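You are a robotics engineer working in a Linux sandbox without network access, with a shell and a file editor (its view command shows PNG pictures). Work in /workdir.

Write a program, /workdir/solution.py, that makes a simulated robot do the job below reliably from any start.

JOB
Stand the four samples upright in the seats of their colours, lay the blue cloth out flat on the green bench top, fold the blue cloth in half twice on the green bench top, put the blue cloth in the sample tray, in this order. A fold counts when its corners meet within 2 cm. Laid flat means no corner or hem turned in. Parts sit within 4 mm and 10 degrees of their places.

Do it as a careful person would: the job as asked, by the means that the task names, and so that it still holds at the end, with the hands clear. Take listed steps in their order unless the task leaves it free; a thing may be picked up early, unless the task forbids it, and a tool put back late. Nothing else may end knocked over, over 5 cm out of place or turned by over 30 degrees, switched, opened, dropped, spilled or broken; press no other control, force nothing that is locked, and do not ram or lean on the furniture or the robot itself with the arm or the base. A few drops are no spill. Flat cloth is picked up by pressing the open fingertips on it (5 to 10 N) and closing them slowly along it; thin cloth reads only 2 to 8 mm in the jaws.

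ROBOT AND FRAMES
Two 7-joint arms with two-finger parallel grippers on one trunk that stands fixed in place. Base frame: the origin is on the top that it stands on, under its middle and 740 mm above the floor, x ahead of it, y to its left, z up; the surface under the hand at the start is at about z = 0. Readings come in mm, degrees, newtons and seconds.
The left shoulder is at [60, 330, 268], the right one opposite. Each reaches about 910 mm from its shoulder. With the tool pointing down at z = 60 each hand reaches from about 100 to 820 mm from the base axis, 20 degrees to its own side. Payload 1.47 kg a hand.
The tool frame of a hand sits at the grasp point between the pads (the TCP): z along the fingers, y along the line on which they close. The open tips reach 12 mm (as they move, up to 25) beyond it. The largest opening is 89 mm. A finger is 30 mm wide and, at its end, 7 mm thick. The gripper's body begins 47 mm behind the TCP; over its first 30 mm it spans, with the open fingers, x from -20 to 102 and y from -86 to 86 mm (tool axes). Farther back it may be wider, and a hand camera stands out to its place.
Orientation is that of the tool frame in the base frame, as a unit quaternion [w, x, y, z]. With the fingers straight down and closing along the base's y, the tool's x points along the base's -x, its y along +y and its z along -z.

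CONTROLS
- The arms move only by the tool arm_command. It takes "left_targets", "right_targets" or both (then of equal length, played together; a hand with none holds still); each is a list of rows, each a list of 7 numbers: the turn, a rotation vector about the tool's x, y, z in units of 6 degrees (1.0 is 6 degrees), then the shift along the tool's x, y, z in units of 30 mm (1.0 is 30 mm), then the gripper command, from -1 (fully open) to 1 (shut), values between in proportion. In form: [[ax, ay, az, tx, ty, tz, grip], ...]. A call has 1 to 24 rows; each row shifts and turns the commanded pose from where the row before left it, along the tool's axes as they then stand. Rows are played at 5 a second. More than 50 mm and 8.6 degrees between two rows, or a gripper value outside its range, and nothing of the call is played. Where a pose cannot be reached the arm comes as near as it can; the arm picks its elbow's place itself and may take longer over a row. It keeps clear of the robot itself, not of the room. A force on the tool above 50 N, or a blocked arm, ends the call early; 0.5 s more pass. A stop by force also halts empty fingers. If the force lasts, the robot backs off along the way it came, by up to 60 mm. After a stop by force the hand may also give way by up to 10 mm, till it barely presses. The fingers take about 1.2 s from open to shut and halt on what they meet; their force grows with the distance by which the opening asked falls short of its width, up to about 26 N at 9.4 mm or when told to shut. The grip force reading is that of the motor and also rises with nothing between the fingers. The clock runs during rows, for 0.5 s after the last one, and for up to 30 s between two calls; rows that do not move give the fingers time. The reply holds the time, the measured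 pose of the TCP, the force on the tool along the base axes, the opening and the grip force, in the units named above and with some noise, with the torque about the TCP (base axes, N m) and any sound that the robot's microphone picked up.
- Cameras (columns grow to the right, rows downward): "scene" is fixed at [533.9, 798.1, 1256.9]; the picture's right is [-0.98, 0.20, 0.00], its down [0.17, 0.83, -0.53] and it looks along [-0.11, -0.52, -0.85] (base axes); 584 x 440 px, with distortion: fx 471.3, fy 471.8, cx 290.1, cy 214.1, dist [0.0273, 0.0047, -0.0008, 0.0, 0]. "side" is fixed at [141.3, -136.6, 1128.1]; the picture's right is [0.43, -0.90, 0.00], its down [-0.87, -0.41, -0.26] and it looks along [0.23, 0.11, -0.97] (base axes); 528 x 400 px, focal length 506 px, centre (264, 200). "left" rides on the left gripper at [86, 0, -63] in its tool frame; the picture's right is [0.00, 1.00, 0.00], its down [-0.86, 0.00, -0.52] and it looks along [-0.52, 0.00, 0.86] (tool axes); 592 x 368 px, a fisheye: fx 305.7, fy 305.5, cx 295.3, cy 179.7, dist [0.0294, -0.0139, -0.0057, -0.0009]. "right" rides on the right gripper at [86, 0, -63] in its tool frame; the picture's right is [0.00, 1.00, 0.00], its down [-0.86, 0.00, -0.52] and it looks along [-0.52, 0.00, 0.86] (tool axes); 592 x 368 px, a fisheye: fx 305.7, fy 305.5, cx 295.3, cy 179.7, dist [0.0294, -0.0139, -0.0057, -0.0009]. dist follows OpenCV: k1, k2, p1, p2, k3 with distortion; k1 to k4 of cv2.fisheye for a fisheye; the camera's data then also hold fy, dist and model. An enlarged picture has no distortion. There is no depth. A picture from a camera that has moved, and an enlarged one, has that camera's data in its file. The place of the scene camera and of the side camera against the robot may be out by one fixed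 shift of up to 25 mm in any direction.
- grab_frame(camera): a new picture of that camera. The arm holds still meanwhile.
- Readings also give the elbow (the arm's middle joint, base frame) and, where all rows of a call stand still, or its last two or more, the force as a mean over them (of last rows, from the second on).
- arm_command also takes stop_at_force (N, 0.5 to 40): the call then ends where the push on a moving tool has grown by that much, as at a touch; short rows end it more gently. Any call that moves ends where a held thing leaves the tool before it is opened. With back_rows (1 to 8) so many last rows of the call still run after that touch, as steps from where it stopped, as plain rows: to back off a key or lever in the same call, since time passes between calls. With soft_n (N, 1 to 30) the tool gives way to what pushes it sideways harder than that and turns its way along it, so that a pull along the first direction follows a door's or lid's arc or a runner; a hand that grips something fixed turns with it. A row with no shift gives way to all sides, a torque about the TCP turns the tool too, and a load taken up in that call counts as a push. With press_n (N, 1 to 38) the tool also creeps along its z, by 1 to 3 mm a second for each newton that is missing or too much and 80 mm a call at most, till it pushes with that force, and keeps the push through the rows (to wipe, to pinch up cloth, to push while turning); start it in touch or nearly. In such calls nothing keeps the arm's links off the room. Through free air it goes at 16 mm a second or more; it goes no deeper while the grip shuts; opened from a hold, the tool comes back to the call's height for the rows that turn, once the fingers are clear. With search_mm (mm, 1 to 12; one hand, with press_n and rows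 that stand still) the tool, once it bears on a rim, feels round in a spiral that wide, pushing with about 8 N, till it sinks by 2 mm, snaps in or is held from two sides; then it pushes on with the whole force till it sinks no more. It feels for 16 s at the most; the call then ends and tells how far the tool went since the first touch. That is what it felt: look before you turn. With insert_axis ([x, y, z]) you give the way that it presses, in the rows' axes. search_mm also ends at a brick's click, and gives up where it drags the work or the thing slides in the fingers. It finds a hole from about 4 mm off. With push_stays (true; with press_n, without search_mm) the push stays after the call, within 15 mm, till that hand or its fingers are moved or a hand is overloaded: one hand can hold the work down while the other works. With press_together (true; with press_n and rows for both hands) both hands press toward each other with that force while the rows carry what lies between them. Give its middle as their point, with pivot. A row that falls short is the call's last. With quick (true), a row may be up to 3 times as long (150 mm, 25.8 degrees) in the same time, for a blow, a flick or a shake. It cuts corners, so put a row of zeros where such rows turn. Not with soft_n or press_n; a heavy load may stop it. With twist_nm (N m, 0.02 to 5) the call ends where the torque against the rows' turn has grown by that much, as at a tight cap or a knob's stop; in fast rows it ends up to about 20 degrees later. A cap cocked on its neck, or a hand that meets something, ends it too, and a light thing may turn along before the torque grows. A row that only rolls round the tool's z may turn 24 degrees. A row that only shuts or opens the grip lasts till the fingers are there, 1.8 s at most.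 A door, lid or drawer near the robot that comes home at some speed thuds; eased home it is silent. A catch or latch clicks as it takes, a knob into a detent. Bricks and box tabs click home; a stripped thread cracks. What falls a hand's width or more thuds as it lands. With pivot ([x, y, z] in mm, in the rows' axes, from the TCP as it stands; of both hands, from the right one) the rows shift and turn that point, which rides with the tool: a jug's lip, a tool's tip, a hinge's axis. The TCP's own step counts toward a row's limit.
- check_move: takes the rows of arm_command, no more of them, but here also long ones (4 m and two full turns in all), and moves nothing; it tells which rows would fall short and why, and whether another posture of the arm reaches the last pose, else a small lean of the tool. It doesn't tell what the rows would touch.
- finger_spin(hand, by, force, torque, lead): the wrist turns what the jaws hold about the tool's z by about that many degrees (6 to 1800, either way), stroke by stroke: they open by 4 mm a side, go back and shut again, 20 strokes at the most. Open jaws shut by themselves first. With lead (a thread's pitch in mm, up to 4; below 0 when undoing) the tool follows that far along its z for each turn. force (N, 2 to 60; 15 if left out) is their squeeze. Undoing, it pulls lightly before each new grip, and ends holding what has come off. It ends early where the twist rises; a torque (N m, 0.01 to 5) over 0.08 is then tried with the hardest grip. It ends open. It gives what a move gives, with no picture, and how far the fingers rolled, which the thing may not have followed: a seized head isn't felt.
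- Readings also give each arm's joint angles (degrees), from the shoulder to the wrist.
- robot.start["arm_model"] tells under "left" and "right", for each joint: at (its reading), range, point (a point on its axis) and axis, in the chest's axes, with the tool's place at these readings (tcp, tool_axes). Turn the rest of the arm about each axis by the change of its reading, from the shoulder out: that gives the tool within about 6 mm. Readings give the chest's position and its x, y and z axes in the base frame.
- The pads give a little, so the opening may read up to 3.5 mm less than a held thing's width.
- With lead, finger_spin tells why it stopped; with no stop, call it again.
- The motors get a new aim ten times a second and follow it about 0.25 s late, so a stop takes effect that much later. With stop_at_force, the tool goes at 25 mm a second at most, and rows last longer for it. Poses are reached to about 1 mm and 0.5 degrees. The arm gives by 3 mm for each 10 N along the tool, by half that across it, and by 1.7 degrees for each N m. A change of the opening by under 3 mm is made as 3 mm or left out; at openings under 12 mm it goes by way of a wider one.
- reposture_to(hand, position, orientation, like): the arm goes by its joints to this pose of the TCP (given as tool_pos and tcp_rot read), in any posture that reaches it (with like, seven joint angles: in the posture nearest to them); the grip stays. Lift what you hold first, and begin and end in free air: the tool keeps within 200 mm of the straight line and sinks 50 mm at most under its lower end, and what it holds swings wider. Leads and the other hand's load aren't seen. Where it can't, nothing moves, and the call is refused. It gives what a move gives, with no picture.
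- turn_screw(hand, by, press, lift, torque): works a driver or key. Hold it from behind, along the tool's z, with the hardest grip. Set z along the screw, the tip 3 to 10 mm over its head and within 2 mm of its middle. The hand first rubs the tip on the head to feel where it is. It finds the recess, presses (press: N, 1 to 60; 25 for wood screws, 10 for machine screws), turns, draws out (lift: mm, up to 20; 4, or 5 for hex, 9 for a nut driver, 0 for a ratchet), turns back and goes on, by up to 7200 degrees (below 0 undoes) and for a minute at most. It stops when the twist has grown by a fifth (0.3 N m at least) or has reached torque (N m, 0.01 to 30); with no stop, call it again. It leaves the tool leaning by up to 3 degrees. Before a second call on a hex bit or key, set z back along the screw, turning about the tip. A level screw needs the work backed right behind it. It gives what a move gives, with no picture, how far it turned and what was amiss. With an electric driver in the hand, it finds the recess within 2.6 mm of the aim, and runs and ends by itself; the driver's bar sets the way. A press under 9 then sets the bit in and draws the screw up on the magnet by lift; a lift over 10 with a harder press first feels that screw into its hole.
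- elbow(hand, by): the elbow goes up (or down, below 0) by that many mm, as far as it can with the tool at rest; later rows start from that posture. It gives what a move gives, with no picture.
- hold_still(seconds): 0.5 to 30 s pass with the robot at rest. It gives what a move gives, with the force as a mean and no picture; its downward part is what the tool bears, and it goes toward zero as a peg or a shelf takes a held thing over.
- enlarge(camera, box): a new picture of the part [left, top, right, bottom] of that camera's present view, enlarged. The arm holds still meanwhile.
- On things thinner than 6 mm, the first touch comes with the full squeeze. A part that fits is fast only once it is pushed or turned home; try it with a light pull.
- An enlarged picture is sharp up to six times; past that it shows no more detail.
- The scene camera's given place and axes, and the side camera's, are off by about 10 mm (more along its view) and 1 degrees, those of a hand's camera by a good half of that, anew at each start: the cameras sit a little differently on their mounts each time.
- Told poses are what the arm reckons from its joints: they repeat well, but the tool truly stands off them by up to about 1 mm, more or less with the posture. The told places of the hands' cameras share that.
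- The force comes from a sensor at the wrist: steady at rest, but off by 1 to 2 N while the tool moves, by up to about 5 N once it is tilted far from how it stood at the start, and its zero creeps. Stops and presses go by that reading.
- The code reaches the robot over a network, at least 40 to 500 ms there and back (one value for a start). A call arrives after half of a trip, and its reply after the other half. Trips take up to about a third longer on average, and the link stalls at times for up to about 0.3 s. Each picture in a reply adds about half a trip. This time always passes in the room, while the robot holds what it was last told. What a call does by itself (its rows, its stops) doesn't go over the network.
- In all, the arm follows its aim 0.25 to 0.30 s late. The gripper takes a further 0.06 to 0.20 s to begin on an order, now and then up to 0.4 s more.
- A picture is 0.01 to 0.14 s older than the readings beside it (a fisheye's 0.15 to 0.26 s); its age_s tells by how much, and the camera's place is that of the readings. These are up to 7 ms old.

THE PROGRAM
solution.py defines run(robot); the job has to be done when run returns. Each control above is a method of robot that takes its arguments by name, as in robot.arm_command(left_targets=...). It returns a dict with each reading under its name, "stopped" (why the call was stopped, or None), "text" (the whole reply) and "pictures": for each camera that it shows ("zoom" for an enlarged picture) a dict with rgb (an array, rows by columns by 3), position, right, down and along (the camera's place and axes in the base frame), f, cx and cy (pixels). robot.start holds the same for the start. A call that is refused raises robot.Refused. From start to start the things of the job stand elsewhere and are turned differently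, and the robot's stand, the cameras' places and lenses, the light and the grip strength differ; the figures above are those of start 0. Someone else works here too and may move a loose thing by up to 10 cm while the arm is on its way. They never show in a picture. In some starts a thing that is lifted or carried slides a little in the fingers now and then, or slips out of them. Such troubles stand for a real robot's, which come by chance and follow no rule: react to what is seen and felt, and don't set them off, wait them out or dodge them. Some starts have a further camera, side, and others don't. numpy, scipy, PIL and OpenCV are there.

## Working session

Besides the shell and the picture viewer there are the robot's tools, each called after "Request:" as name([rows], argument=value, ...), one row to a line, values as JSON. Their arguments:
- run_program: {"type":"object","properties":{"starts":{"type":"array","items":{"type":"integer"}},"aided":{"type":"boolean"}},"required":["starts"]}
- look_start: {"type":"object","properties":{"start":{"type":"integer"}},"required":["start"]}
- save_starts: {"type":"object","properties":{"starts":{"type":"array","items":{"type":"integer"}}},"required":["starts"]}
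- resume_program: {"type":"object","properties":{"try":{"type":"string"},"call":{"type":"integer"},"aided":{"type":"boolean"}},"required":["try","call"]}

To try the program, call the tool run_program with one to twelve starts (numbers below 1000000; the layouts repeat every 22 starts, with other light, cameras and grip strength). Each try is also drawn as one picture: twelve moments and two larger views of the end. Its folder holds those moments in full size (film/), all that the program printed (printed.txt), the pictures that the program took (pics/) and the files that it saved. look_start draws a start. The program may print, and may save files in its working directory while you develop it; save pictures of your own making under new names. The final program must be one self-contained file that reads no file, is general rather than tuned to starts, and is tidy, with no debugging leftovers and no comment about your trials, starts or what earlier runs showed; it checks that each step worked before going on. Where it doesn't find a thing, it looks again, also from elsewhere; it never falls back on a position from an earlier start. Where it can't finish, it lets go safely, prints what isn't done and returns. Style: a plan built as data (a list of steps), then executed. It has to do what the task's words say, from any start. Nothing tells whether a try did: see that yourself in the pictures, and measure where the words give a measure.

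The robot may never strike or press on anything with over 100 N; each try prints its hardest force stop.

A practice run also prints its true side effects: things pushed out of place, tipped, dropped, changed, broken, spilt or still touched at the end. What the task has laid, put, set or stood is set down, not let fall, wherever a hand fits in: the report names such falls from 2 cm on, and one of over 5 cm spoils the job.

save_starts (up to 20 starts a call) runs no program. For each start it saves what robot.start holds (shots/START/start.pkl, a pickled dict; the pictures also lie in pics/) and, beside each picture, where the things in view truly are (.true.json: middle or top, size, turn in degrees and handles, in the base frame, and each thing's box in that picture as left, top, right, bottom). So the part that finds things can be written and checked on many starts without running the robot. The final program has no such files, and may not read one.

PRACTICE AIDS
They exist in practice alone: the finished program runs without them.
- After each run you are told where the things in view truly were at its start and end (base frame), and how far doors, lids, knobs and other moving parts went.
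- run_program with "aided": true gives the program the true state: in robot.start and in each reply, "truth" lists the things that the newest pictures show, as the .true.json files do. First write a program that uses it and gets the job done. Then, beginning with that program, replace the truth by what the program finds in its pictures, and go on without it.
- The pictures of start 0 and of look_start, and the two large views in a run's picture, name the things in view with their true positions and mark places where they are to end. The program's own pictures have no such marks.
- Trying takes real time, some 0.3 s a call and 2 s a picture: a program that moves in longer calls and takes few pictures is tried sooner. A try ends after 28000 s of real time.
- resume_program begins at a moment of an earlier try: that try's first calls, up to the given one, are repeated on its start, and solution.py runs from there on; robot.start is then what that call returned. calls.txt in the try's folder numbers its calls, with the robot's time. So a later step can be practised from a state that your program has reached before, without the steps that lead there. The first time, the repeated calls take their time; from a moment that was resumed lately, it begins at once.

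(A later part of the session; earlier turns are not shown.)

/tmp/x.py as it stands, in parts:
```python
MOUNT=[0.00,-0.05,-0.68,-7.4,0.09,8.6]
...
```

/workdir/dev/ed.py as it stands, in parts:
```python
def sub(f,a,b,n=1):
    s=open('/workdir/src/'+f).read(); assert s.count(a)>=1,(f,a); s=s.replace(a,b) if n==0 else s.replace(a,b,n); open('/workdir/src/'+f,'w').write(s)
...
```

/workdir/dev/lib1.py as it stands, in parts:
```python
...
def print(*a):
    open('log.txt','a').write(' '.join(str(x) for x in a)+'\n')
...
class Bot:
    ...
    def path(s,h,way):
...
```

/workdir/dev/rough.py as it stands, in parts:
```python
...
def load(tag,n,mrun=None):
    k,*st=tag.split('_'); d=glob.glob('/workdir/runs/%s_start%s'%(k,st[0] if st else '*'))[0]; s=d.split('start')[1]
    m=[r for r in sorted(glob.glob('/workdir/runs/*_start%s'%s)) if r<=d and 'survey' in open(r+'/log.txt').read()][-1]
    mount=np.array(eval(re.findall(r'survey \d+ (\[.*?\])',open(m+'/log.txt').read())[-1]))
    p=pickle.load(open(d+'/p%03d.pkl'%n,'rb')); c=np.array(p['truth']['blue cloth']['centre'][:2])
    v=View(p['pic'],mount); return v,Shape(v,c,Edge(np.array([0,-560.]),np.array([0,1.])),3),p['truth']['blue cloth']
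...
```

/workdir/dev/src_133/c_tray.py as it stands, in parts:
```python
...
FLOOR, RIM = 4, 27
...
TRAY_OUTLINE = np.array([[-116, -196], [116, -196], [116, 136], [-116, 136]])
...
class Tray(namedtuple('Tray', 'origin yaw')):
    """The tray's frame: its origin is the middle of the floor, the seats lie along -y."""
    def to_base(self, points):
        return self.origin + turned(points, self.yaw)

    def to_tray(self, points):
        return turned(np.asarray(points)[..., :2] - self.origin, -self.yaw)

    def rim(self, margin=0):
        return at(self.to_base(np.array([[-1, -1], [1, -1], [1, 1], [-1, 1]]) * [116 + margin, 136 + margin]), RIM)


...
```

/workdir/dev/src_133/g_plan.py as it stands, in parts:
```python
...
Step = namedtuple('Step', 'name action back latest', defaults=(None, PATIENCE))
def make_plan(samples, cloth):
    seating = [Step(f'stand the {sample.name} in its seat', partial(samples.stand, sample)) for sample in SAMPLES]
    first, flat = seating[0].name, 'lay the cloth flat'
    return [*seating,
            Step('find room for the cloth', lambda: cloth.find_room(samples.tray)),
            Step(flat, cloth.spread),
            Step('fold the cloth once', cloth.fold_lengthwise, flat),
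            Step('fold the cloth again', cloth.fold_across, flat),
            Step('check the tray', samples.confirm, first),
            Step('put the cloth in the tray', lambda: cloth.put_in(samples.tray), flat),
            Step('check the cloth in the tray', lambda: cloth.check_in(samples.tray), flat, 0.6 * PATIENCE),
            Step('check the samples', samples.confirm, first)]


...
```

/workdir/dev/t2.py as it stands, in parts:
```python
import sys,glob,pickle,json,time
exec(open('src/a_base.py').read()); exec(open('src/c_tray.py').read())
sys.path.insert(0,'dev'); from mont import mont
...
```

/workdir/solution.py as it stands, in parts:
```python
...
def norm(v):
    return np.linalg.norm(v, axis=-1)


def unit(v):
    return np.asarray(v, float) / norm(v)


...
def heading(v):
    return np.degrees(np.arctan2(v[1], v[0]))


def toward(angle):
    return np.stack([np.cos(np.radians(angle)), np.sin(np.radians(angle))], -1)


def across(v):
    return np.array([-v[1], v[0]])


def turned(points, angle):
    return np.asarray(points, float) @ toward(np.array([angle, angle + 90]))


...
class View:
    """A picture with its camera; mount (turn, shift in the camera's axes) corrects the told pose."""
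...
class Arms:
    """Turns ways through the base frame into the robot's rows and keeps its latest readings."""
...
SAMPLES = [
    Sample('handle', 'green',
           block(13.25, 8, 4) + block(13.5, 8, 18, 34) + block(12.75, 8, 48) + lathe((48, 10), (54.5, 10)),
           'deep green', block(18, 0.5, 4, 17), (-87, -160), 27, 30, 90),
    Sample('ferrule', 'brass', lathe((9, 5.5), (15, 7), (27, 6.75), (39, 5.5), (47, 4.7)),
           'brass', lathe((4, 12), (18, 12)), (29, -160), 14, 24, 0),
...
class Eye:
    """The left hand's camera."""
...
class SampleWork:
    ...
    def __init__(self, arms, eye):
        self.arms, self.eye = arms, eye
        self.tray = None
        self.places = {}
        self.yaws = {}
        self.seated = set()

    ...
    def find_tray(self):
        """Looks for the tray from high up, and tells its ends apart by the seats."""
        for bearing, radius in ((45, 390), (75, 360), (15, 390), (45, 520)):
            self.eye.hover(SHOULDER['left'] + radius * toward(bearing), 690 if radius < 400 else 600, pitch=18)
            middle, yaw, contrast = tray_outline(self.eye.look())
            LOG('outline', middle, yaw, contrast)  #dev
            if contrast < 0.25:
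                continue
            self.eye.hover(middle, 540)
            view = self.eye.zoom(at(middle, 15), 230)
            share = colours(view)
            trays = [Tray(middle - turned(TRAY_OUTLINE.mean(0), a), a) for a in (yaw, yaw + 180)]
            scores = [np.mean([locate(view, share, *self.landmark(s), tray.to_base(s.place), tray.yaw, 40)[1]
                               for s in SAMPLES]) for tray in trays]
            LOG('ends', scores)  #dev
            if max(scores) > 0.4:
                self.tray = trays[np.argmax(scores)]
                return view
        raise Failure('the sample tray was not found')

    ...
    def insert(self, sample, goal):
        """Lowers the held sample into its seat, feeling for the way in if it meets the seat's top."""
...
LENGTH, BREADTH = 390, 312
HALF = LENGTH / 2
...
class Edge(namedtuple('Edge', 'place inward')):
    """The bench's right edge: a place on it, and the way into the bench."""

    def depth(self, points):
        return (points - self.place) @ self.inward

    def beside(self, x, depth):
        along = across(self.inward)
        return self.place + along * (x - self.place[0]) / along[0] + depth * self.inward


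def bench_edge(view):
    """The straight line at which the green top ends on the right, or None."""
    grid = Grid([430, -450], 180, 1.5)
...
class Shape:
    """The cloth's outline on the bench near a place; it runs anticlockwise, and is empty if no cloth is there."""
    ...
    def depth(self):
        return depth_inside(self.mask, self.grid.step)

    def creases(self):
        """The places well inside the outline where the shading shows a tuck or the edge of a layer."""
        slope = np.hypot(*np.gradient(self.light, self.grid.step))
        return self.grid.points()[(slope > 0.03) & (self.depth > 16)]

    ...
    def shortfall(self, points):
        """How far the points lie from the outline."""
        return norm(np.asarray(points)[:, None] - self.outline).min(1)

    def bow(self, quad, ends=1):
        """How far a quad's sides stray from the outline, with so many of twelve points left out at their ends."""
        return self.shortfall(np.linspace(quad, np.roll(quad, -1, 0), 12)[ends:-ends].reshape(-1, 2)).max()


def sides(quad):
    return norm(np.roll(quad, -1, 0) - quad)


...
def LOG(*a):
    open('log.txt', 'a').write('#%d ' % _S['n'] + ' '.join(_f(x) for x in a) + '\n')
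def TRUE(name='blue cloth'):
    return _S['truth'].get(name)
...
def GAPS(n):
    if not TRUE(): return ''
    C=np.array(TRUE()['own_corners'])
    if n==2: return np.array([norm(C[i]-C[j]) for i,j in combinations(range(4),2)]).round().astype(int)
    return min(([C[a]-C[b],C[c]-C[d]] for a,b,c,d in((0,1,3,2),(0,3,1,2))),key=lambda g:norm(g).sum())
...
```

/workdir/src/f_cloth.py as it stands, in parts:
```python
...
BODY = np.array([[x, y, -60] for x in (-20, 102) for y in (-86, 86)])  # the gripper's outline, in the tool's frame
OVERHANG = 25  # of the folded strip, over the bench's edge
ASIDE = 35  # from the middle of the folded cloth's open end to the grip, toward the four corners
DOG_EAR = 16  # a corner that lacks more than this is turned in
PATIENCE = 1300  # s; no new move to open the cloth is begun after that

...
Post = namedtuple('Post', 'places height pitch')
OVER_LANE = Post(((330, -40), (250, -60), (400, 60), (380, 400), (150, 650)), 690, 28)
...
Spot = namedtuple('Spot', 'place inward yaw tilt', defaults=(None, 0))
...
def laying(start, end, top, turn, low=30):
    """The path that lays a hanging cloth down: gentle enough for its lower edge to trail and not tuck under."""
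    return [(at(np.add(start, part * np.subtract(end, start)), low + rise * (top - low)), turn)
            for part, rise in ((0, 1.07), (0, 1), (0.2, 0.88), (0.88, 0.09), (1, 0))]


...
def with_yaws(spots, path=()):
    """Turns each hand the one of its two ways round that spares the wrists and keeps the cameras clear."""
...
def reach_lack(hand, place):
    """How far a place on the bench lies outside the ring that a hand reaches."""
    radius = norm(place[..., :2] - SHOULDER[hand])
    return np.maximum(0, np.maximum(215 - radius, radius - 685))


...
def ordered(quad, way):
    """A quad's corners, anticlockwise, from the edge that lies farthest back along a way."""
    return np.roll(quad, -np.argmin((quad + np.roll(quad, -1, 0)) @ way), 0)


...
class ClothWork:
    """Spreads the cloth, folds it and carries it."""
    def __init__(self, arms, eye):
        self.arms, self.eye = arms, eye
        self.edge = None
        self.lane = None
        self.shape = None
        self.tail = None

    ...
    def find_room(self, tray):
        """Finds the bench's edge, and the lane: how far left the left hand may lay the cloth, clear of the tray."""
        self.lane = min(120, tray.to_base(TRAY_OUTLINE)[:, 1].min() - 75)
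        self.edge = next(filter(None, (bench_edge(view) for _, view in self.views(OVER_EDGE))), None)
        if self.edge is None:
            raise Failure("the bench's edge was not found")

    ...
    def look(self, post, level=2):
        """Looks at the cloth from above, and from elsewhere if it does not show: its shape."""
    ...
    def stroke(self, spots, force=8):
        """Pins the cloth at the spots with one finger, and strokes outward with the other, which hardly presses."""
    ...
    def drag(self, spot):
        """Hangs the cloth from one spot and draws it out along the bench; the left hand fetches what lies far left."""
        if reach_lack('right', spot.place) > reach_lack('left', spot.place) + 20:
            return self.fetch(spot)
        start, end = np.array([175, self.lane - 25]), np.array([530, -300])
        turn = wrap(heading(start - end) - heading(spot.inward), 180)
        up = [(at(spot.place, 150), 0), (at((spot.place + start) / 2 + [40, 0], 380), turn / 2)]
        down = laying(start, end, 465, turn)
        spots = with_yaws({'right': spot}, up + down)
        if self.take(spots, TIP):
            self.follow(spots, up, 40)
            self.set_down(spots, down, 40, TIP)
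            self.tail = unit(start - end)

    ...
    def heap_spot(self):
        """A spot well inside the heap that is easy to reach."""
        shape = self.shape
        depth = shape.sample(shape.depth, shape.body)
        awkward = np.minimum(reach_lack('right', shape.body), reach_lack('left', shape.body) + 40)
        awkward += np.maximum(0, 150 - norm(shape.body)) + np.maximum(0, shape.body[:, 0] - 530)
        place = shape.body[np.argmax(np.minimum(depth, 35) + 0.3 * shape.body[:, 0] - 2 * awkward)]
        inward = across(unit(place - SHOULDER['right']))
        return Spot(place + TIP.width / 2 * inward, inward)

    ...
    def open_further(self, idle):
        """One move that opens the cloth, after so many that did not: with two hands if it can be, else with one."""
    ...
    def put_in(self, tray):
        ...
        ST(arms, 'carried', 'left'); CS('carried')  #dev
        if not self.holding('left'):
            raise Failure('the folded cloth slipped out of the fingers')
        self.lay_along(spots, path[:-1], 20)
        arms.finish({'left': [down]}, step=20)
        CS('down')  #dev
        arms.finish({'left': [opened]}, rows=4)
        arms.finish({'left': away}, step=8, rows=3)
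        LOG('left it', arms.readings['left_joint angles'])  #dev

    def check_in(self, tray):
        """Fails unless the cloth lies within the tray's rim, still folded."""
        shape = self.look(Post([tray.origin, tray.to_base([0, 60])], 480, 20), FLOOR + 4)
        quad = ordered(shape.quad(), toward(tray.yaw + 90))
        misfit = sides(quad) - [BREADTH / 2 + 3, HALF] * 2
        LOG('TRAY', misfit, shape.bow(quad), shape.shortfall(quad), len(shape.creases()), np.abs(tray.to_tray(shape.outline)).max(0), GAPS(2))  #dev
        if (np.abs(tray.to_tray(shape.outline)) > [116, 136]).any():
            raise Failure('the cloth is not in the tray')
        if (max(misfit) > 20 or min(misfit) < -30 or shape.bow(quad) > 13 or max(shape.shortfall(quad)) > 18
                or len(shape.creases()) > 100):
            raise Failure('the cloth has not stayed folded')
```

View /workdir/v/t4.png

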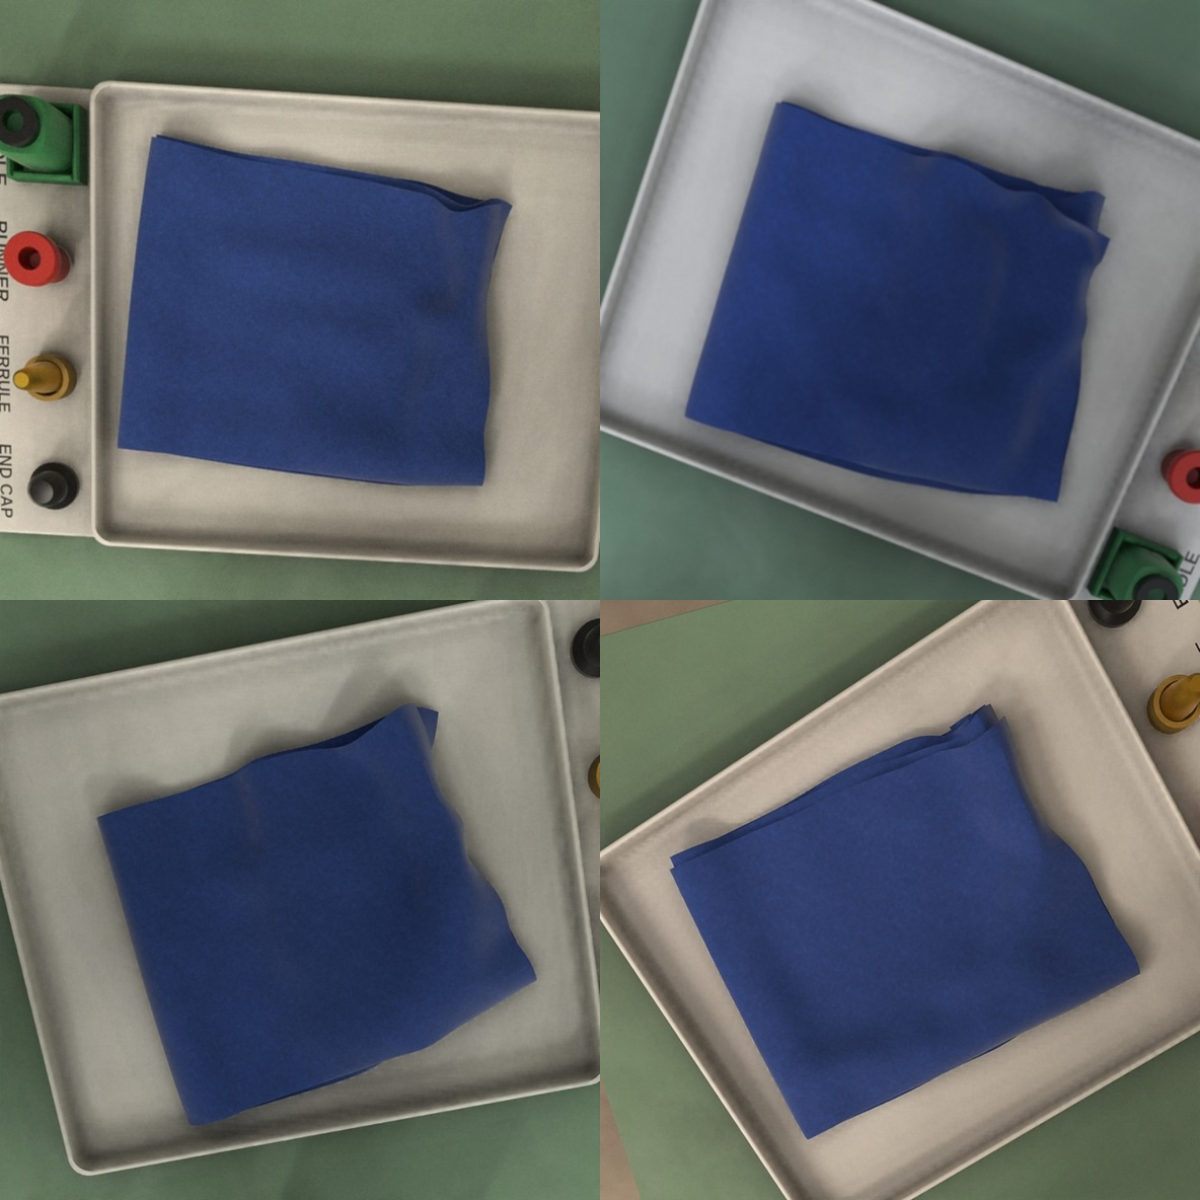

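```bash
cd /workdir; python - <<'E'
exec(open('dev/ed.py').read())
sub('c_tray.py','''    def rim(self, margin=0):''','''    def depth(self, points):
        """How far points lie inside the rim."""
        return np.min([116, 136] - np.abs(self.to_tray(points)), -1)

    def room(self, points):
        """How far points, on the tray's floor or on the bench, lie from the rim and the seats."""
        local = self.to_tray(points)
        return np.maximum(self.depth(points), np.maximum(TRAY_OUTLINE[0] - local, local - TRAY_OUTLINE[2]).max(-1))

    def rim(self, margin=0):''')
sub('f_cloth.py','''        self.edge = None
        self.lane = None''','''        self.tray = None
        self.edge = None
        self.lane = None''')
sub('f_cloth.py','''        self.lane = min(120,''','''        self.tray = tray
        self.lane = min(120,''')
sub('f_cloth.py','''        """Hangs the cloth from one spot and draws it out along the bench; the left hand fetches what lies far left."""
        if reach_lack('right', spot.place) > reach_lack('left', spot.place) + 20:''','''        """Hangs the cloth from one spot and draws it out along the bench; the left hand fetches what lies far left."""
        if self.tray.depth(spot.place) > 0 or reach_lack('right', spot.place) > reach_lack('left', spot.place) + 20:''')
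sub('f_cloth.py','''        """A spot well inside the heap that is easy to reach."""''','''        """A spot well inside the heap that is easy to reach, and clear of the tray's rim."""''')
sub('f_cloth.py','''        place = shape.body[np.argmax(np.minimum(depth, 35)''','''        awkward += 3 * np.maximum(0, 80 - self.tray.room(shape.body))
        place = shape.body[np.argmax(np.minimum(depth, 35)''')
E
cat > dev/e62.py <<'E'
def trial(robot):
    arms = Arms(robot); eye = Eye(arms); cw=ClothWork(arms,eye)
    eye.mount=np.array(MOUNT); cw.edge=Edge(np.array([400.,-430]),np.array([0,1.]))
    tray=cw.tray=Tray(np.array([309.,438]),34.4)
    cw.lane=min(120, tray.to_base(TRAY_OUTLINE)[:, 1].min() - 75)
    back=toward(tray.yaw+90)
    def see():
        shape = cw.look(Post([tray.origin], 480, 20), FLOOR + 4)
        quad = ordered(shape.quad(), back)
        LOG('TRAY', sides(quad) - [BREADTH / 2 + 3, HALF] * 2, shape.bow(quad), shape.shortfall(quad), len(shape.creases()), GAPS(2), TRUE('sample tray'))
        return quad
    quad=see()
    along=unit(quad[2]-quad[1])
    for d in DS:
        cw.stroke(with_yaws({'left': Spot(quad[1]+d*along+SIDEWAYS*across(along), along)}))
        LOG('after',d,GAPS(2))
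    see()
    if OUT:
        cw.look(OVER_LANE); cw.open_further(0); cw.look(OVER_LANE)
E
sh dev/x.sh e62.py 133_start103 "DS=(140,65); SIDEWAYS=22; OUT=True"; python - <<'E'
import sys,pickle,numpy as np
sys.path.insert(0,'/workdir')
import importlib.util
sp=importlib.util.spec_from_file_location('s','/workdir/solution.py'); s=importlib.util.module_from_spec(sp); sp.loader.exec_module(s)
s.LOG=print
class A: pass
cw=s.ClothWork(None,None); cw.tray=s.Tray(np.array([309.,438]),34.4); cw.edge=s.Edge(np.array([400.,-430]),np.array([0,1.]))
d=pickle.load(open('/workdir/runs/133_start103/p254.pkl','rb'))
cw.shape=s.Shape(s.View(d['pic'],np.array(s.MOUNT)),cw.tray.origin,cw.edge,2)
h=cw.heap_spot(); print(h, cw.tray.depth(h.place), cw.tray.to_tray(h.place), s.with_yaws({'left':h}))
quad=s.ordered(cw.shape.quad(), s.toward(124.4)); print(quad, s.sides(quad))
E
```

```text
Spot(place=array([329.92938322, 421.61517951]), inward=array([-0.93193413,  0.3626276 ]), yaw=None, tilt=0) 107.98776632437814 [  8.01223368 -25.34374748] {'left': Spot(place=array([329.92938322, 421.61517951]), inward=array([-0.93193413,  0.3626276 ]), yaw=np.float64(248.73834636974388), tilt=0)}
[[320.59604 315.43454]
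 [397.7069  419.40607]
 [274.00943 524.91656]
 [175.11237 442.29785]] [129.4456  162.58392 128.86613 193.02798]
```

Request:
resume_program(try="133_start103", call=237, aided=true)

```text
start 103: the program ran to its end; ended at 590 s after 52 calls; force stops 0; side effects: none; picture: runs/134_start103/film.png
truly, at the start (base frame, mm): green handle middle [333.0, 490.0, 30.0], turned 34.0 degrees; red runner middle [383.0, 409.0, 20.0], turned 34.0 degrees; brass ferrule middle [311.0, 354.0, 27.0], turned 34.0 degrees; black end cap middle [262.0, 435.0, 16.0], turned 34.0 degrees; blue cloth middle [240.0, -212.0, 24.0], its own corners [[223.0, -228.0, 4.0], [270.0, -317.0, 27.0], [287.0, -246.0, 43.0], [133.0, -110.0, 2.0]], 22% lying open; green bench top top [345.0, 145.0, 0.0], turned -90.0 degrees; sample tray top [309.0, 437.0, 4.0], turned 34.0 degrees; sample tray middle [326.0, 412.0, 14.0], turned 34.0 degrees
truly, at the end (base frame, mm): green handle middle [329.0, 257.0, 31.0], turned 33.0 degrees; red runner middle [376.0, 289.0, 21.0], turned 34.0 degrees; brass ferrule middle [425.0, 322.0, 28.0], turned 32.0 degrees; black end cap middle [473.0, 355.0, 17.0], turned 33.0 degrees; blue cloth middle [351.0, -76.0, 15.0], its own corners [[372.0, -103.0, 1.0], [418.0, -160.0, 3.0], [434.0, -26.0, 1.0], [265.0, 88.0, 1.0]], 39% lying open; green bench top top [345.0, 145.0, 0.0], turned -90.0 degrees; sample tray top [311.0, 438.0, 4.0], turned 34.0 degrees
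```

```bash
cd /workdir; cut -c1-260 runs/134_start103/log.txt; ls runs/134_start103/*.jpg
```

```text
#5 look 0.22 (((418,411,5),(415,424,13),(411,426,5),(414,426,5)),0.23,31.0)
#5 TRAY [-4.3,-41.2,2.7,-3.9] 7.4 [10.9,2.2,0.85,6.1] 0 [16,17,16,9,8,3] {name:sample tray centre:(328,414,14.0) size:(232,332,27.0) yaw:34.0 tilt:0 foot_top_z:(0.00,27.0)}
#9    stroked [[419,411,5],[417,424,13],[412,425,5],[415,426,5]]
#10    stroked [[422,410,5],[419,417,11],[415,419,5],[418,419,5]]
#11    stroked [[425,405,5],[423,410,9],[419,410,5],[422,412,5]]
#12 after 140 [8,8,9,5,4,4]
#16    stroked [[428,403,5],[425,409,9],[422,407,5],[425,410,5]]
#17    stroked [[431,398,6],[429,399,7],[424,406,5],[427,409,5]]
#18    stroked [[434,381,6],[444,391,6],[433,394,5],[436,397,5]]
#19 after 65 [11,10,15,10,11,5]
#24 look 0.24 (((436,382,5),(444,389,5),(434,392,5),(436,397,5)),0.25,31.0)
#24 TRAY [-12.9,-3.9,3.0,-4.3] 5.4 [7.8,1.73,4.5,2.7] 0 [11,10,15,10,11,5] {name:sample tray centre:(328,414,14.0) size:(232,332,27.0) yaw:34.0 tilt:0 foot_top_z:(0.00,27.0)}
#35 look 0.21 (((436,382,5),(444,389,5),(434,392,5),(436,397,5)),0.25,31.0)
#40 pinched t564 ([342,414,31],[1,0,5],2.0)
#52 look 0.39 (((372,-103,1),(418,-160,3),(434,-26,1),(265,88,1)),0.39,55.0)
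#52 END real 1434
runs/134_start103/p003.jpg
runs/134_start103/p005.jpg
runs/134_start103/p022.jpg
runs/134_start103/p024.jpg
runs/134_start103/p027.jpg
runs/134_start103/p030.jpg
runs/134_start103/p033.jpg
runs/134_start103/p035.jpg
runs/134_start103/p050.jpg
runs/134_start103/p052.jpg
```

```bash
cd /workdir; python - <<'E'
exec(open('dev/ed.py').read())
sub('f_cloth.py','''        LOG('left it', arms.readings['left_joint angles'])  #dev

''','''        self.tail = unit((path[0][0] - path[-1][0])[:2])

    def look_in(self, tray):
        """Looks at the cloth in the tray: its corners, with the open side from the second to the third."""
        return ordered(self.look(Post([tray.origin, tray.to_base([0, 60])], 480, 20), FLOOR + 4).quad(), self.tail)

    def smooth_in(self, tray):
        """Strokes the waves that the grip has left in the open side toward the four corners, where the rim leaves room."""
        for distance in (140, 65):
            quad = self.look_in(tray)
            if sides(quad)[1] > HALF - 12:
                return
            along = unit(quad[2] - quad[1])
            spot = Spot(quad[1] + distance * along + 22 * across(along), along)
            if tray.depth(spot.place + turned(STROKED, heading(along))).min() > 4 and not reach_lack('left', spot.place):
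                self.stroke(with_yaws({'left': spot}))

''')
sub('f_cloth.py','''        shape = self.look(Post([tray.origin, tray.to_base([0, 60])], 480, 20), FLOOR + 4)
        quad = ordered(shape.quad(), toward(tray.yaw + 90))
        misfit = sides(quad) - [BREADTH / 2 + 3, HALF] * 2
        LOG('TRAY\'''','''        quad = self.look_in(tray)
        shape, misfit = self.shape, sides(quad) - [BREADTH / 2 + 3, HALF] * 2
        LOG('TRAY\'''')
sub('f_cloth.py','''if (np.abs(tray.to_tray(shape.outline)) > [116, 136]).any():''','''if tray.depth(shape.outline).min() < 0:''')
sub('f_cloth.py','''OVERHANG = 25''','''STROKED = np.array([[x, y] for x in (-108, 22) for y in (-15, 15)])  # what the fingers sweep in a stroke, from its spot
OVERHANG = 25''')
sub('f_cloth.py','PATIENCE = 1300','PATIENCE = 5000')
sub('g_plan.py','''            Step('check the cloth in the tray',''','''            Step('smooth the cloth in the tray', lambda: cloth.smooth_in(samples.tray), flat),
            Step('check the cloth in the tray',''')
E
sh build.sh final; cp solution.py dev/final_134.py; python -m pyflakes solution.py; grep -cE '\b(LOG|ST|CS|CHECK|TRUE|GAPS|CLOTH|near_truth)\(|traceback|#dev|open\(' solution.py; grep -n "self.tail = unit((path" -B4 solution.py
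cat >> solution.py <<'E'


_make = make_plan
def make_plan(samples, cloth):
    samples.eye.mount = np.array([-0.04,0.34,0.14,-0.02,2.8,-3.4])
    samples.tray = cloth.tray = tray = Tray(np.array([309.,438]),34.4)
    samples.seated = {s.name for s in SAMPLES}
    cloth.edge = Edge(np.array([400.,-430]),np.array([0,1.]))
    back = toward(tray.yaw+90)
    path = laying(tray.origin + 112 * back, tray.origin - 50 * back - ASIDE * across(back), 200, 0)
    cloth.tail = unit((path[0][0] - path[-1][0])[:2])
    return [s._replace(latest=0) for s in _make(samples, cloth)[-3:]]
E
```

```text
0
1560-        self.lay_along(spots, path[:-1], 20)
1561-        arms.finish({'left': [down]}, step=20)
1562-        arms.finish({'left': [opened]}, rows=4)
1563-        arms.finish({'left': away}, step=8, rows=3)
1564:        self.tail = unit((path[0][0] - path[-1][0])[:2])
python3.13: No module named pyflakes
```

Request:
resume_program(try="133_start103", call=237, aided=false)

```text
start 103: the program ran to its end; ended at 536 s after 25 calls; force stops 0; side effects: none; picture: runs/135_start103/film.png
truly, at the start (base frame, mm): green handle middle [333.0, 490.0, 30.0], turned 34.0 degrees; red runner middle [383.0, 409.0, 20.0], turned 34.0 degrees; brass ferrule middle [311.0, 354.0, 27.0], turned 34.0 degrees; black end cap middle [262.0, 435.0, 16.0], turned 34.0 degrees; blue cloth middle [240.0, -212.0, 24.0], its own corners [[223.0, -228.0, 4.0], [270.0, -317.0, 27.0], [287.0, -246.0, 43.0], [133.0, -110.0, 2.0]], 22% lying open; green bench top top [345.0, 145.0, 0.0], turned -90.0 degrees; sample tray top [309.0, 437.0, 4.0], turned 34.0 degrees; sample tray middle [326.0, 412.0, 14.0], turned 34.0 degrees
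truly, at the end (base frame, mm): green handle middle [329.0, 257.0, 31.0], turned 33.0 degrees; red runner middle [376.0, 289.0, 21.0], turned 34.0 degrees; brass ferrule middle [425.0, 322.0, 28.0], turned 32.0 degrees; black end cap middle [473.0, 355.0, 17.0], turned 33.0 degrees; blue cloth middle [312.0, 424.0, 11.0], its own corners [[427.0, 402.0, 5.0], [424.0, 406.0, 9.0], [419.0, 406.0, 5.0], [423.0, 407.0, 5.0]], 25% lying open; green bench top top [345.0, 145.0, 0.0], turned -90.0 degrees; sample tray top [311.0, 438.0, 4.0], turned 34.0 degrees; sample tray middle [328.0, 414.0, 14.0], turned 34.0 degrees
Done.
```

```bash
cd /workdir; cp dev/final_134.py solution.py; tail -5 solution.py; ls -d runs/135*; cat runs/135*/printed.txt
```

```text
            if failures[step.name] > RETRIES or arms.readings['t'] > step.latest:
                print('Not done:', '; '.join(names[index:]))
                return
            index = names.index(step.back or step.name)
    print('Done.')
runs/135_start103
Done.
```

```bash
cd /workdir; sed 's/^PATIENCE = 5000 /PATIENCE = 520 /' dev/final_134.py > solution.py; diff solution.py dev/final_134.py
```

```text
957c957
< PATIENCE = 520  # s; no new move to open the cloth is begun after that
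---
> PATIENCE = 5000  # s; no new move to open the cloth is begun after that
```

Request:
run_program(starts=[105,106,107,108])

```text
start 105: the program ran to its end; ended at 735 s after 352 calls; force stops 0; side effects: none; picture: runs/136_start105/film.png
truly, at the start (base frame, mm): green handle middle [414.0, 417.0, 30.0], turned -75.0 degrees; red runner middle [320.0, 398.0, 20.0], turned -76.0 degrees; brass ferrule middle [293.0, 484.0, 27.0], turned -75.0 degrees; black end cap middle [386.0, 503.0, 16.0], turned -75.0 degrees; blue cloth middle [185.0, -157.0, 23.0], its own corners [[192.0, -152.0, 1.0], [260.0, -250.0, 26.0], [202.0, -231.0, 47.0], [85.0, -96.0, 1.0]], 23% lying open; green bench top top [345.0, 195.0, 0.0], turned -90.0 degrees; sample tray top [372.0, 458.0, 4.0], turned -75.0 degrees; sample tray middle [343.0, 450.0, 14.0], turned -75.0 degrees
truly, at the end (base frame, mm): green handle middle [196.0, 504.0, 31.0], turned -76.0 degrees; red runner middle [210.0, 447.0, 21.0], turned -76.0 degrees; brass ferrule middle [224.0, 390.0, 28.0], turned -77.0 degrees; black end cap middle [239.0, 335.0, 17.0], turned -77.0 degrees; blue cloth middle [373.0, 463.0, 8.0], its own corners [[438.0, 549.0, 5.0], [438.0, 551.0, 5.0], [451.0, 550.0, 11.0], [449.0, 535.0, 36.0]], 25% lying open; green bench top top [345.0, 195.0, 0.0], turned -90.0 degrees; sample tray top [372.0, 458.0, 4.0], turned -76.0 degrees; sample tray middle [343.0, 451.0, 14.0], turned -76.0 degrees
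Done.

start 106: the program ran to its end; ended at 558 s after 246 calls; force stops 0; side effects: none; picture: runs/136_start106/film.png
truly, at the start (base frame, mm): green handle middle [269.0, 638.0, 30.0], turned -8.0 degrees; red runner middle [251.0, 544.0, 20.0], turned -8.0 degrees; brass ferrule middle [161.0, 552.0, 27.0], turned -8.0 degrees; black end cap middle [179.0, 645.0, 16.0], turned -8.0 degrees; blue cloth middle [184.0, -102.0, 25.0], its own corners [[182.0, -102.0, 1.0], [248.0, -196.0, 28.0], [190.0, -179.0, 30.0], [68.0, -38.0, 1.0]], 24% lying open; green bench top top [345.0, 195.0, 0.0], turned -90.0 degrees; sample tray top [215.0, 615.0, 4.0], turned -8.0 degrees; sample tray middle [211.0, 585.0, 14.0], turned -8.0 degrees
truly, at the end (base frame, mm): green handle middle [107.0, 470.0, 31.0], turned -9.0 degrees; red runner middle [165.0, 460.0, 21.0], turned -5.0 degrees; brass ferrule middle [222.0, 453.0, 28.0], turned -5.0 degrees; black end cap middle [279.0, 445.0, 17.0], turned -7.0 degrees; blue cloth middle [441.0, -7.0, 3.0], its own corners [[297.0, 178.0, 6.0], [598.0, 151.0, 1.0], [511.0, -14.0, 1.0], [320.0, -174.0, 1.0]], 80% lying open; green bench top top [345.0, 195.0, 0.0], turned -90.0 degrees; sample tray top [215.0, 615.0, 4.0], turned -8.0 degrees
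Could not lay the cloth flat: the cloth does not lie flat
Not done: lay the cloth flat; fold the cloth once; fold the cloth again; check the tray; put the cloth in the tray; smooth the cloth in the tray; check the cloth in the tray; check the samples

start 107: the program ran to its end; ended at 671 s after 305 calls; force stops 0; side effects: none; picture: runs/136_start107/film.png
truly, at the start (base frame, mm): green handle middle [186.0, 580.0, 30.0], turned 140.0 degrees; red runner middle [251.0, 650.0, 20.0], turned 140.0 degrees; brass ferrule middle [324.0, 596.0, 27.0], turned 140.0 degrees; black end cap middle [258.0, 526.0, 16.0], turned 140.0 degrees; blue cloth middle [175.0, -65.0, 23.0], its own corners [[181.0, -64.0, 8.0], [203.0, -171.0, 29.0], [203.0, -117.0, 65.0], [88.0, 64.0, 1.0]], 22% lying open; green bench top top [345.0, 195.0, 0.0], turned -90.0 degrees; sample tray top [244.0, 571.0, 4.0], turned 140.0 degrees; sample tray middle [263.0, 594.0, 14.0], turned 140.0 degrees
truly, at the end (base frame, mm): green handle middle [413.0, 637.0, 31.0], turned 139.0 degrees; red runner middle [369.0, 674.0, 21.0], turned 138.0 degrees; brass ferrule middle [325.0, 712.0, 28.0], turned 138.0 degrees; black end cap middle [281.0, 749.0, 17.0], turned 138.0 degrees; blue cloth middle [242.0, 580.0, 10.0], its own corners [[245.0, 693.0, 5.0], [248.0, 689.0, 7.0], [237.0, 684.0, 5.0], [235.0, 689.0, 5.0]], 23% lying open; green bench top top [345.0, 195.0, 0.0], turned -90.0 degrees; sample tray top [244.0, 571.0, 4.0], turned 140.0 degrees; sample tray middle [263.0, 594.0, 14.0], turned 140.0 degrees
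Done.

start 108: the program ran to its end; ended at 549 s after 274 calls; force stops 0; side effects: none; picture: runs/136_start108/film.png
truly, at the start (base frame, mm): green handle middle [385.0, 370.0, 30.0], turned -76.0 degrees; red runner middle [292.0, 351.0, 20.0], turned -76.0 degrees; brass ferrule middle [265.0, 437.0, 27.0], turned -76.0 degrees; black end cap middle [358.0, 456.0, 16.0], turned -76.0 degrees; blue cloth middle [174.0, -207.0, 25.0], its own corners [[166.0, -215.0, 1.0], [244.0, -291.0, 18.0], [228.0, -221.0, 85.0], [31.0, -154.0, 1.0]], 22% lying open; green bench top top [345.0, 95.0, 0.0], turned -90.0 degrees; sample tray top [344.0, 411.0, 4.0], turned -76.0 degrees; sample tray middle [315.0, 404.0, 14.0], turned -76.0 degrees
truly, at the end (base frame, mm): green handle middle [167.0, 453.0, 31.0], turned -77.0 degrees; red runner middle [181.0, 397.0, 21.0], turned -76.0 degrees; brass ferrule middle [196.0, 341.0, 28.0], turned -76.0 degrees; black end cap middle [210.0, 285.0, 17.0], turned -76.0 degrees; blue cloth middle [408.0, -226.0, 10.0], its own corners [[206.0, -135.0, 1.0], [465.0, -238.0, 1.0], [570.0, -225.0, 5.0], [400.0, -187.0, 4.0]], 35% lying open; green bench top top [345.0, 95.0, 0.0], turned -90.0 degrees; sample tray top [343.0, 410.0, 4.0], turned -75.0 degrees; sample tray middle [314.0, 402.0, 14.0], turned -75.0 degrees
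Could not fold the cloth again: the fold's corners do not meet
Could not lay the cloth flat: the cloth does not lie flat
Not done: lay the cloth flat; fold the cloth once; fold the cloth again; check the tray; put the cloth in the tray; smooth the cloth in the tray; check the cloth in the tray; check the samples
```

```bash
cd /workdir; cp dev/final_134.py solution.py; grep -n "^PATIENCE" solution.py
```

```text
957:PATIENCE = 5000  # s; no new move to open the cloth is begun after that
```

```bash
cd /workdir; for s in 105 107 108; do ls runs/136_start$s/pics/*zoom*.png | tail -5 | tr '\n' ' '; echo; done; python - <<'E'
import cv2,numpy as np,glob
def last(s,a,b): 
    f=sorted(glob.glob('runs/136_start%d/pics/*zoom*.png'%s)); return f[a:b]
fs=last(105,-4,-1)+last(107,-4,-1)+last(108,-6,-3)+last(108,-3,None)
print(fs)
ims=[cv2.resize(cv2.imread(f),(400,400)) for f in fs]
cv2.imwrite('v/t5.png',np.vstack([np.hstack(ims[i:i+3]) for i in (0,3,6,9)]))
E
tail -32 runs/136_start105/calls.txt | tr '\n' ';'
```

```text
runs/136_start105/pics/357_zoom.png runs/136_start105/pics/381_zoom.png runs/136_start105/pics/394_zoom.png runs/136_start105/pics/399_zoom.png runs/136_start105/pics/402_zoom.png 
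runs/136_start107/pics/307_zoom.png runs/136_start107/pics/331_zoom.png runs/136_start107/pics/344_zoom.png runs/136_start107/pics/349_zoom.png runs/136_start107/pics/352_zoom.png 
runs/136_start108/pics/249_zoom.png runs/136_start108/pics/263_zoom.png runs/136_start108/pics/270_zoom.png runs/136_start108/pics/287_zoom.png runs/136_start108/pics/304_zoom.png 
['runs/136_start105/pics/381_zoom.png', 'runs/136_start105/pics/394_zoom.png', 'runs/136_start105/pics/399_zoom.png', 'runs/136_start107/pics/331_zoom.png', 'runs/136_start107/pics/344_zoom.png', 'runs/136_start107/pics/349_zoom.png', 'runs/136_start108/pics/237_zoom.png', 'runs/136_start108/pics/249_zoom.png', 'runs/136_start108/pics/263_zoom.png', 'runs/136_start108/pics/270_zoom.png', 'runs/136_start108/pics/287_zoom.png', 'runs/136_start108/pics/304_zoom.png']
321 680.5 s arm_command;322 681.4 s arm_command;323 683.1 s arm_command;324 686.2 s arm_command;325 687.6 s arm_command;326 689.1 s arm_command;327 693.8 s arm_command;328 699.3 s arm_command;329 700.5 s hold_still;330 700.7 s grab_frame;331 702.1 s hold_still;332 702.2 s enlarge;333 707.4 s arm_command;334 708.5 s arm_command;335 710.0 s arm_command;336 711.5 s arm_command;337 713.0 s arm_command;338 714.6 s arm_command;339 715.7 s arm_command;340 720.2 s arm_command;341 721.3 s hold_still;342 721.5 s grab_frame;343 722.9 s hold_still;344 723.1 s enlarge;345 725.7 s arm_command;346 726.8 s hold_still;347 727.0 s grab_frame;348 728.4 s hold_still;349 728.6 s enlarge;350 733.5 s arm_command;351 734.7 s hold_still;352 734.9 s enlarge;
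```

View /workdir/v/t5.png

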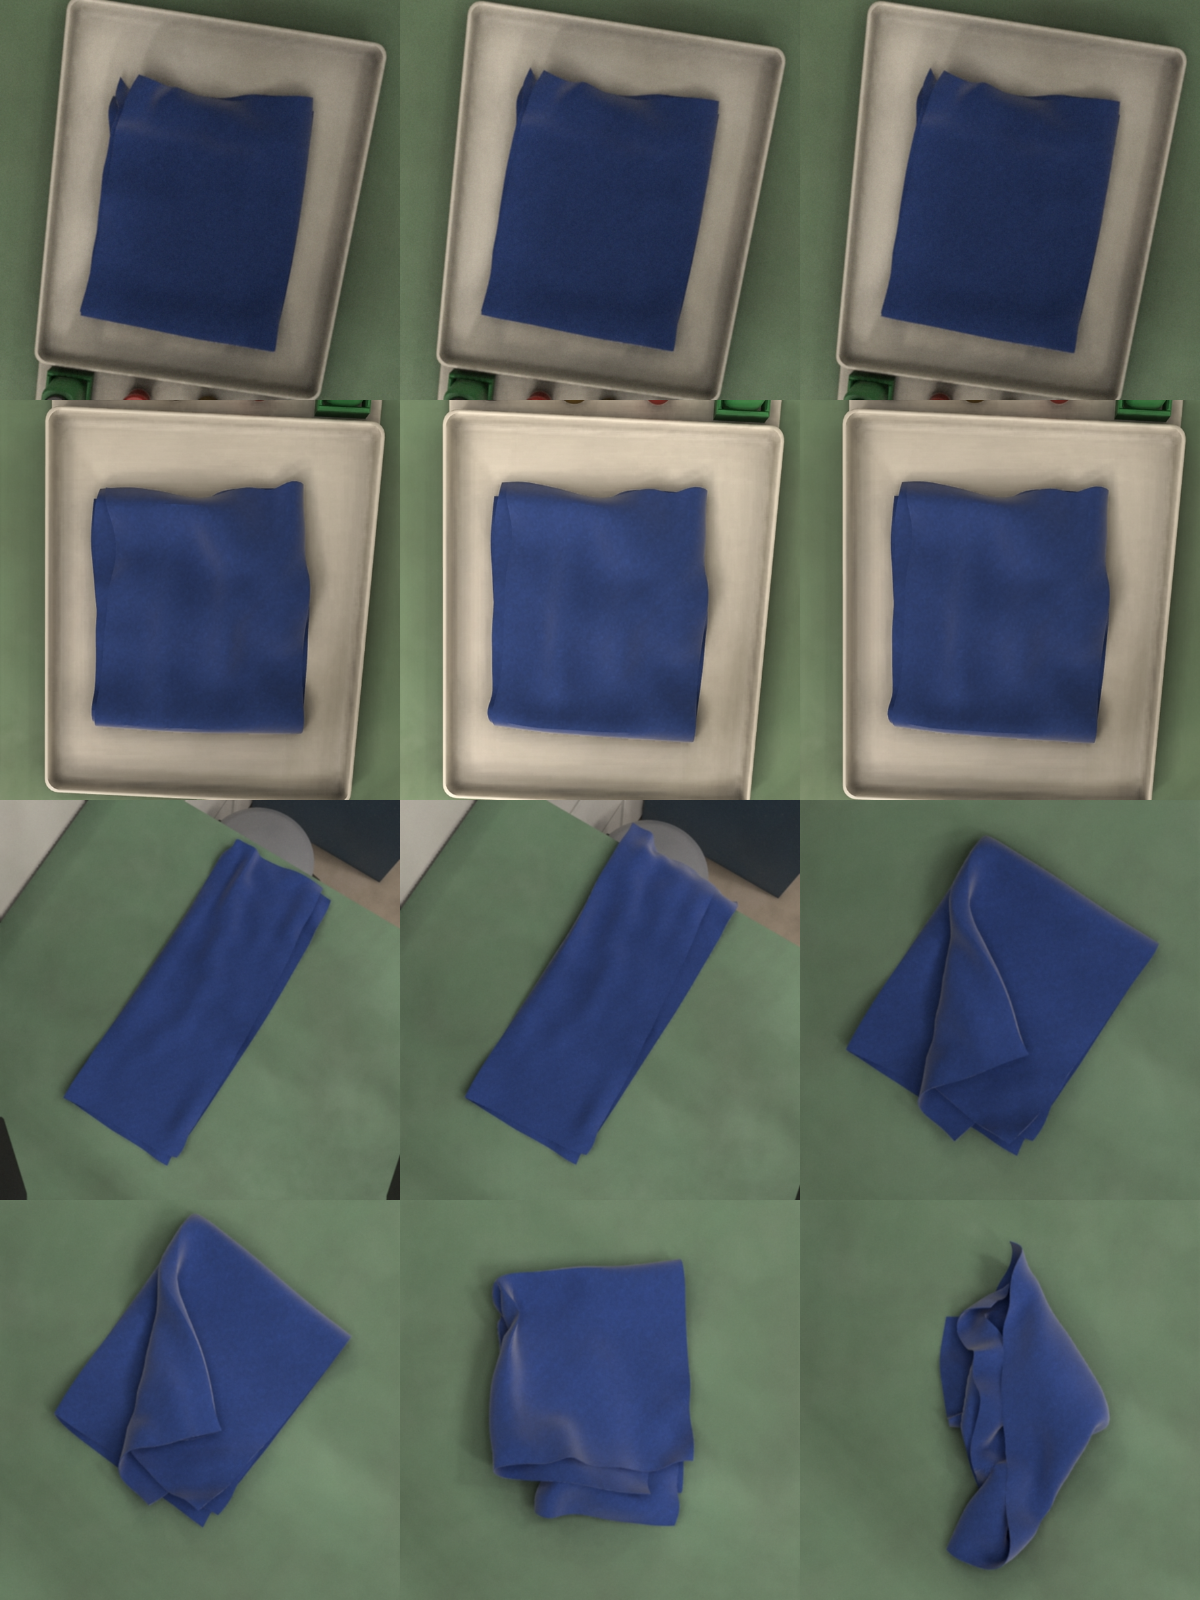

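```bash
cd /workdir; cmp solution.py dev/final_134.py && python -c "import solution; print('imports', callable(solution.run), solution.PATIENCE)"; grep -cE '\b(LOG|ST|CS|CHECK|TRUE|GAPS|CLOTH|near_truth)\(|traceback|#dev|open\(|pickle|truth' solution.py; grep -nE '#.*\b(trial|start [0-9]|earlier run)' solution.py; python - <<'E'
import numpy as np, itertools
C={101:[[440,495,7],[436,501,13],[438,495,5],[440,497,6]],102:[[403,539,10],[387,524,31],[402,540,5],[403,542,5]],104:[[170,736,5],[189,741,10],[191,740,12],[196,733,16]],105:[[438,549,5],[438,551,5],[451,550,11],[449,535,36]],107:[[245,693,5],[248,689,7],[237,684,5],[235,689,5]]}
for s,c in C.items(): print(s, round(max(np.linalg.norm(np.subtract(a,b)) for a,b in itertools.combinations(c,2))))
E
```

```text
imports True 5000
0
101 10
102 35
104 28
105 37
107 13
```

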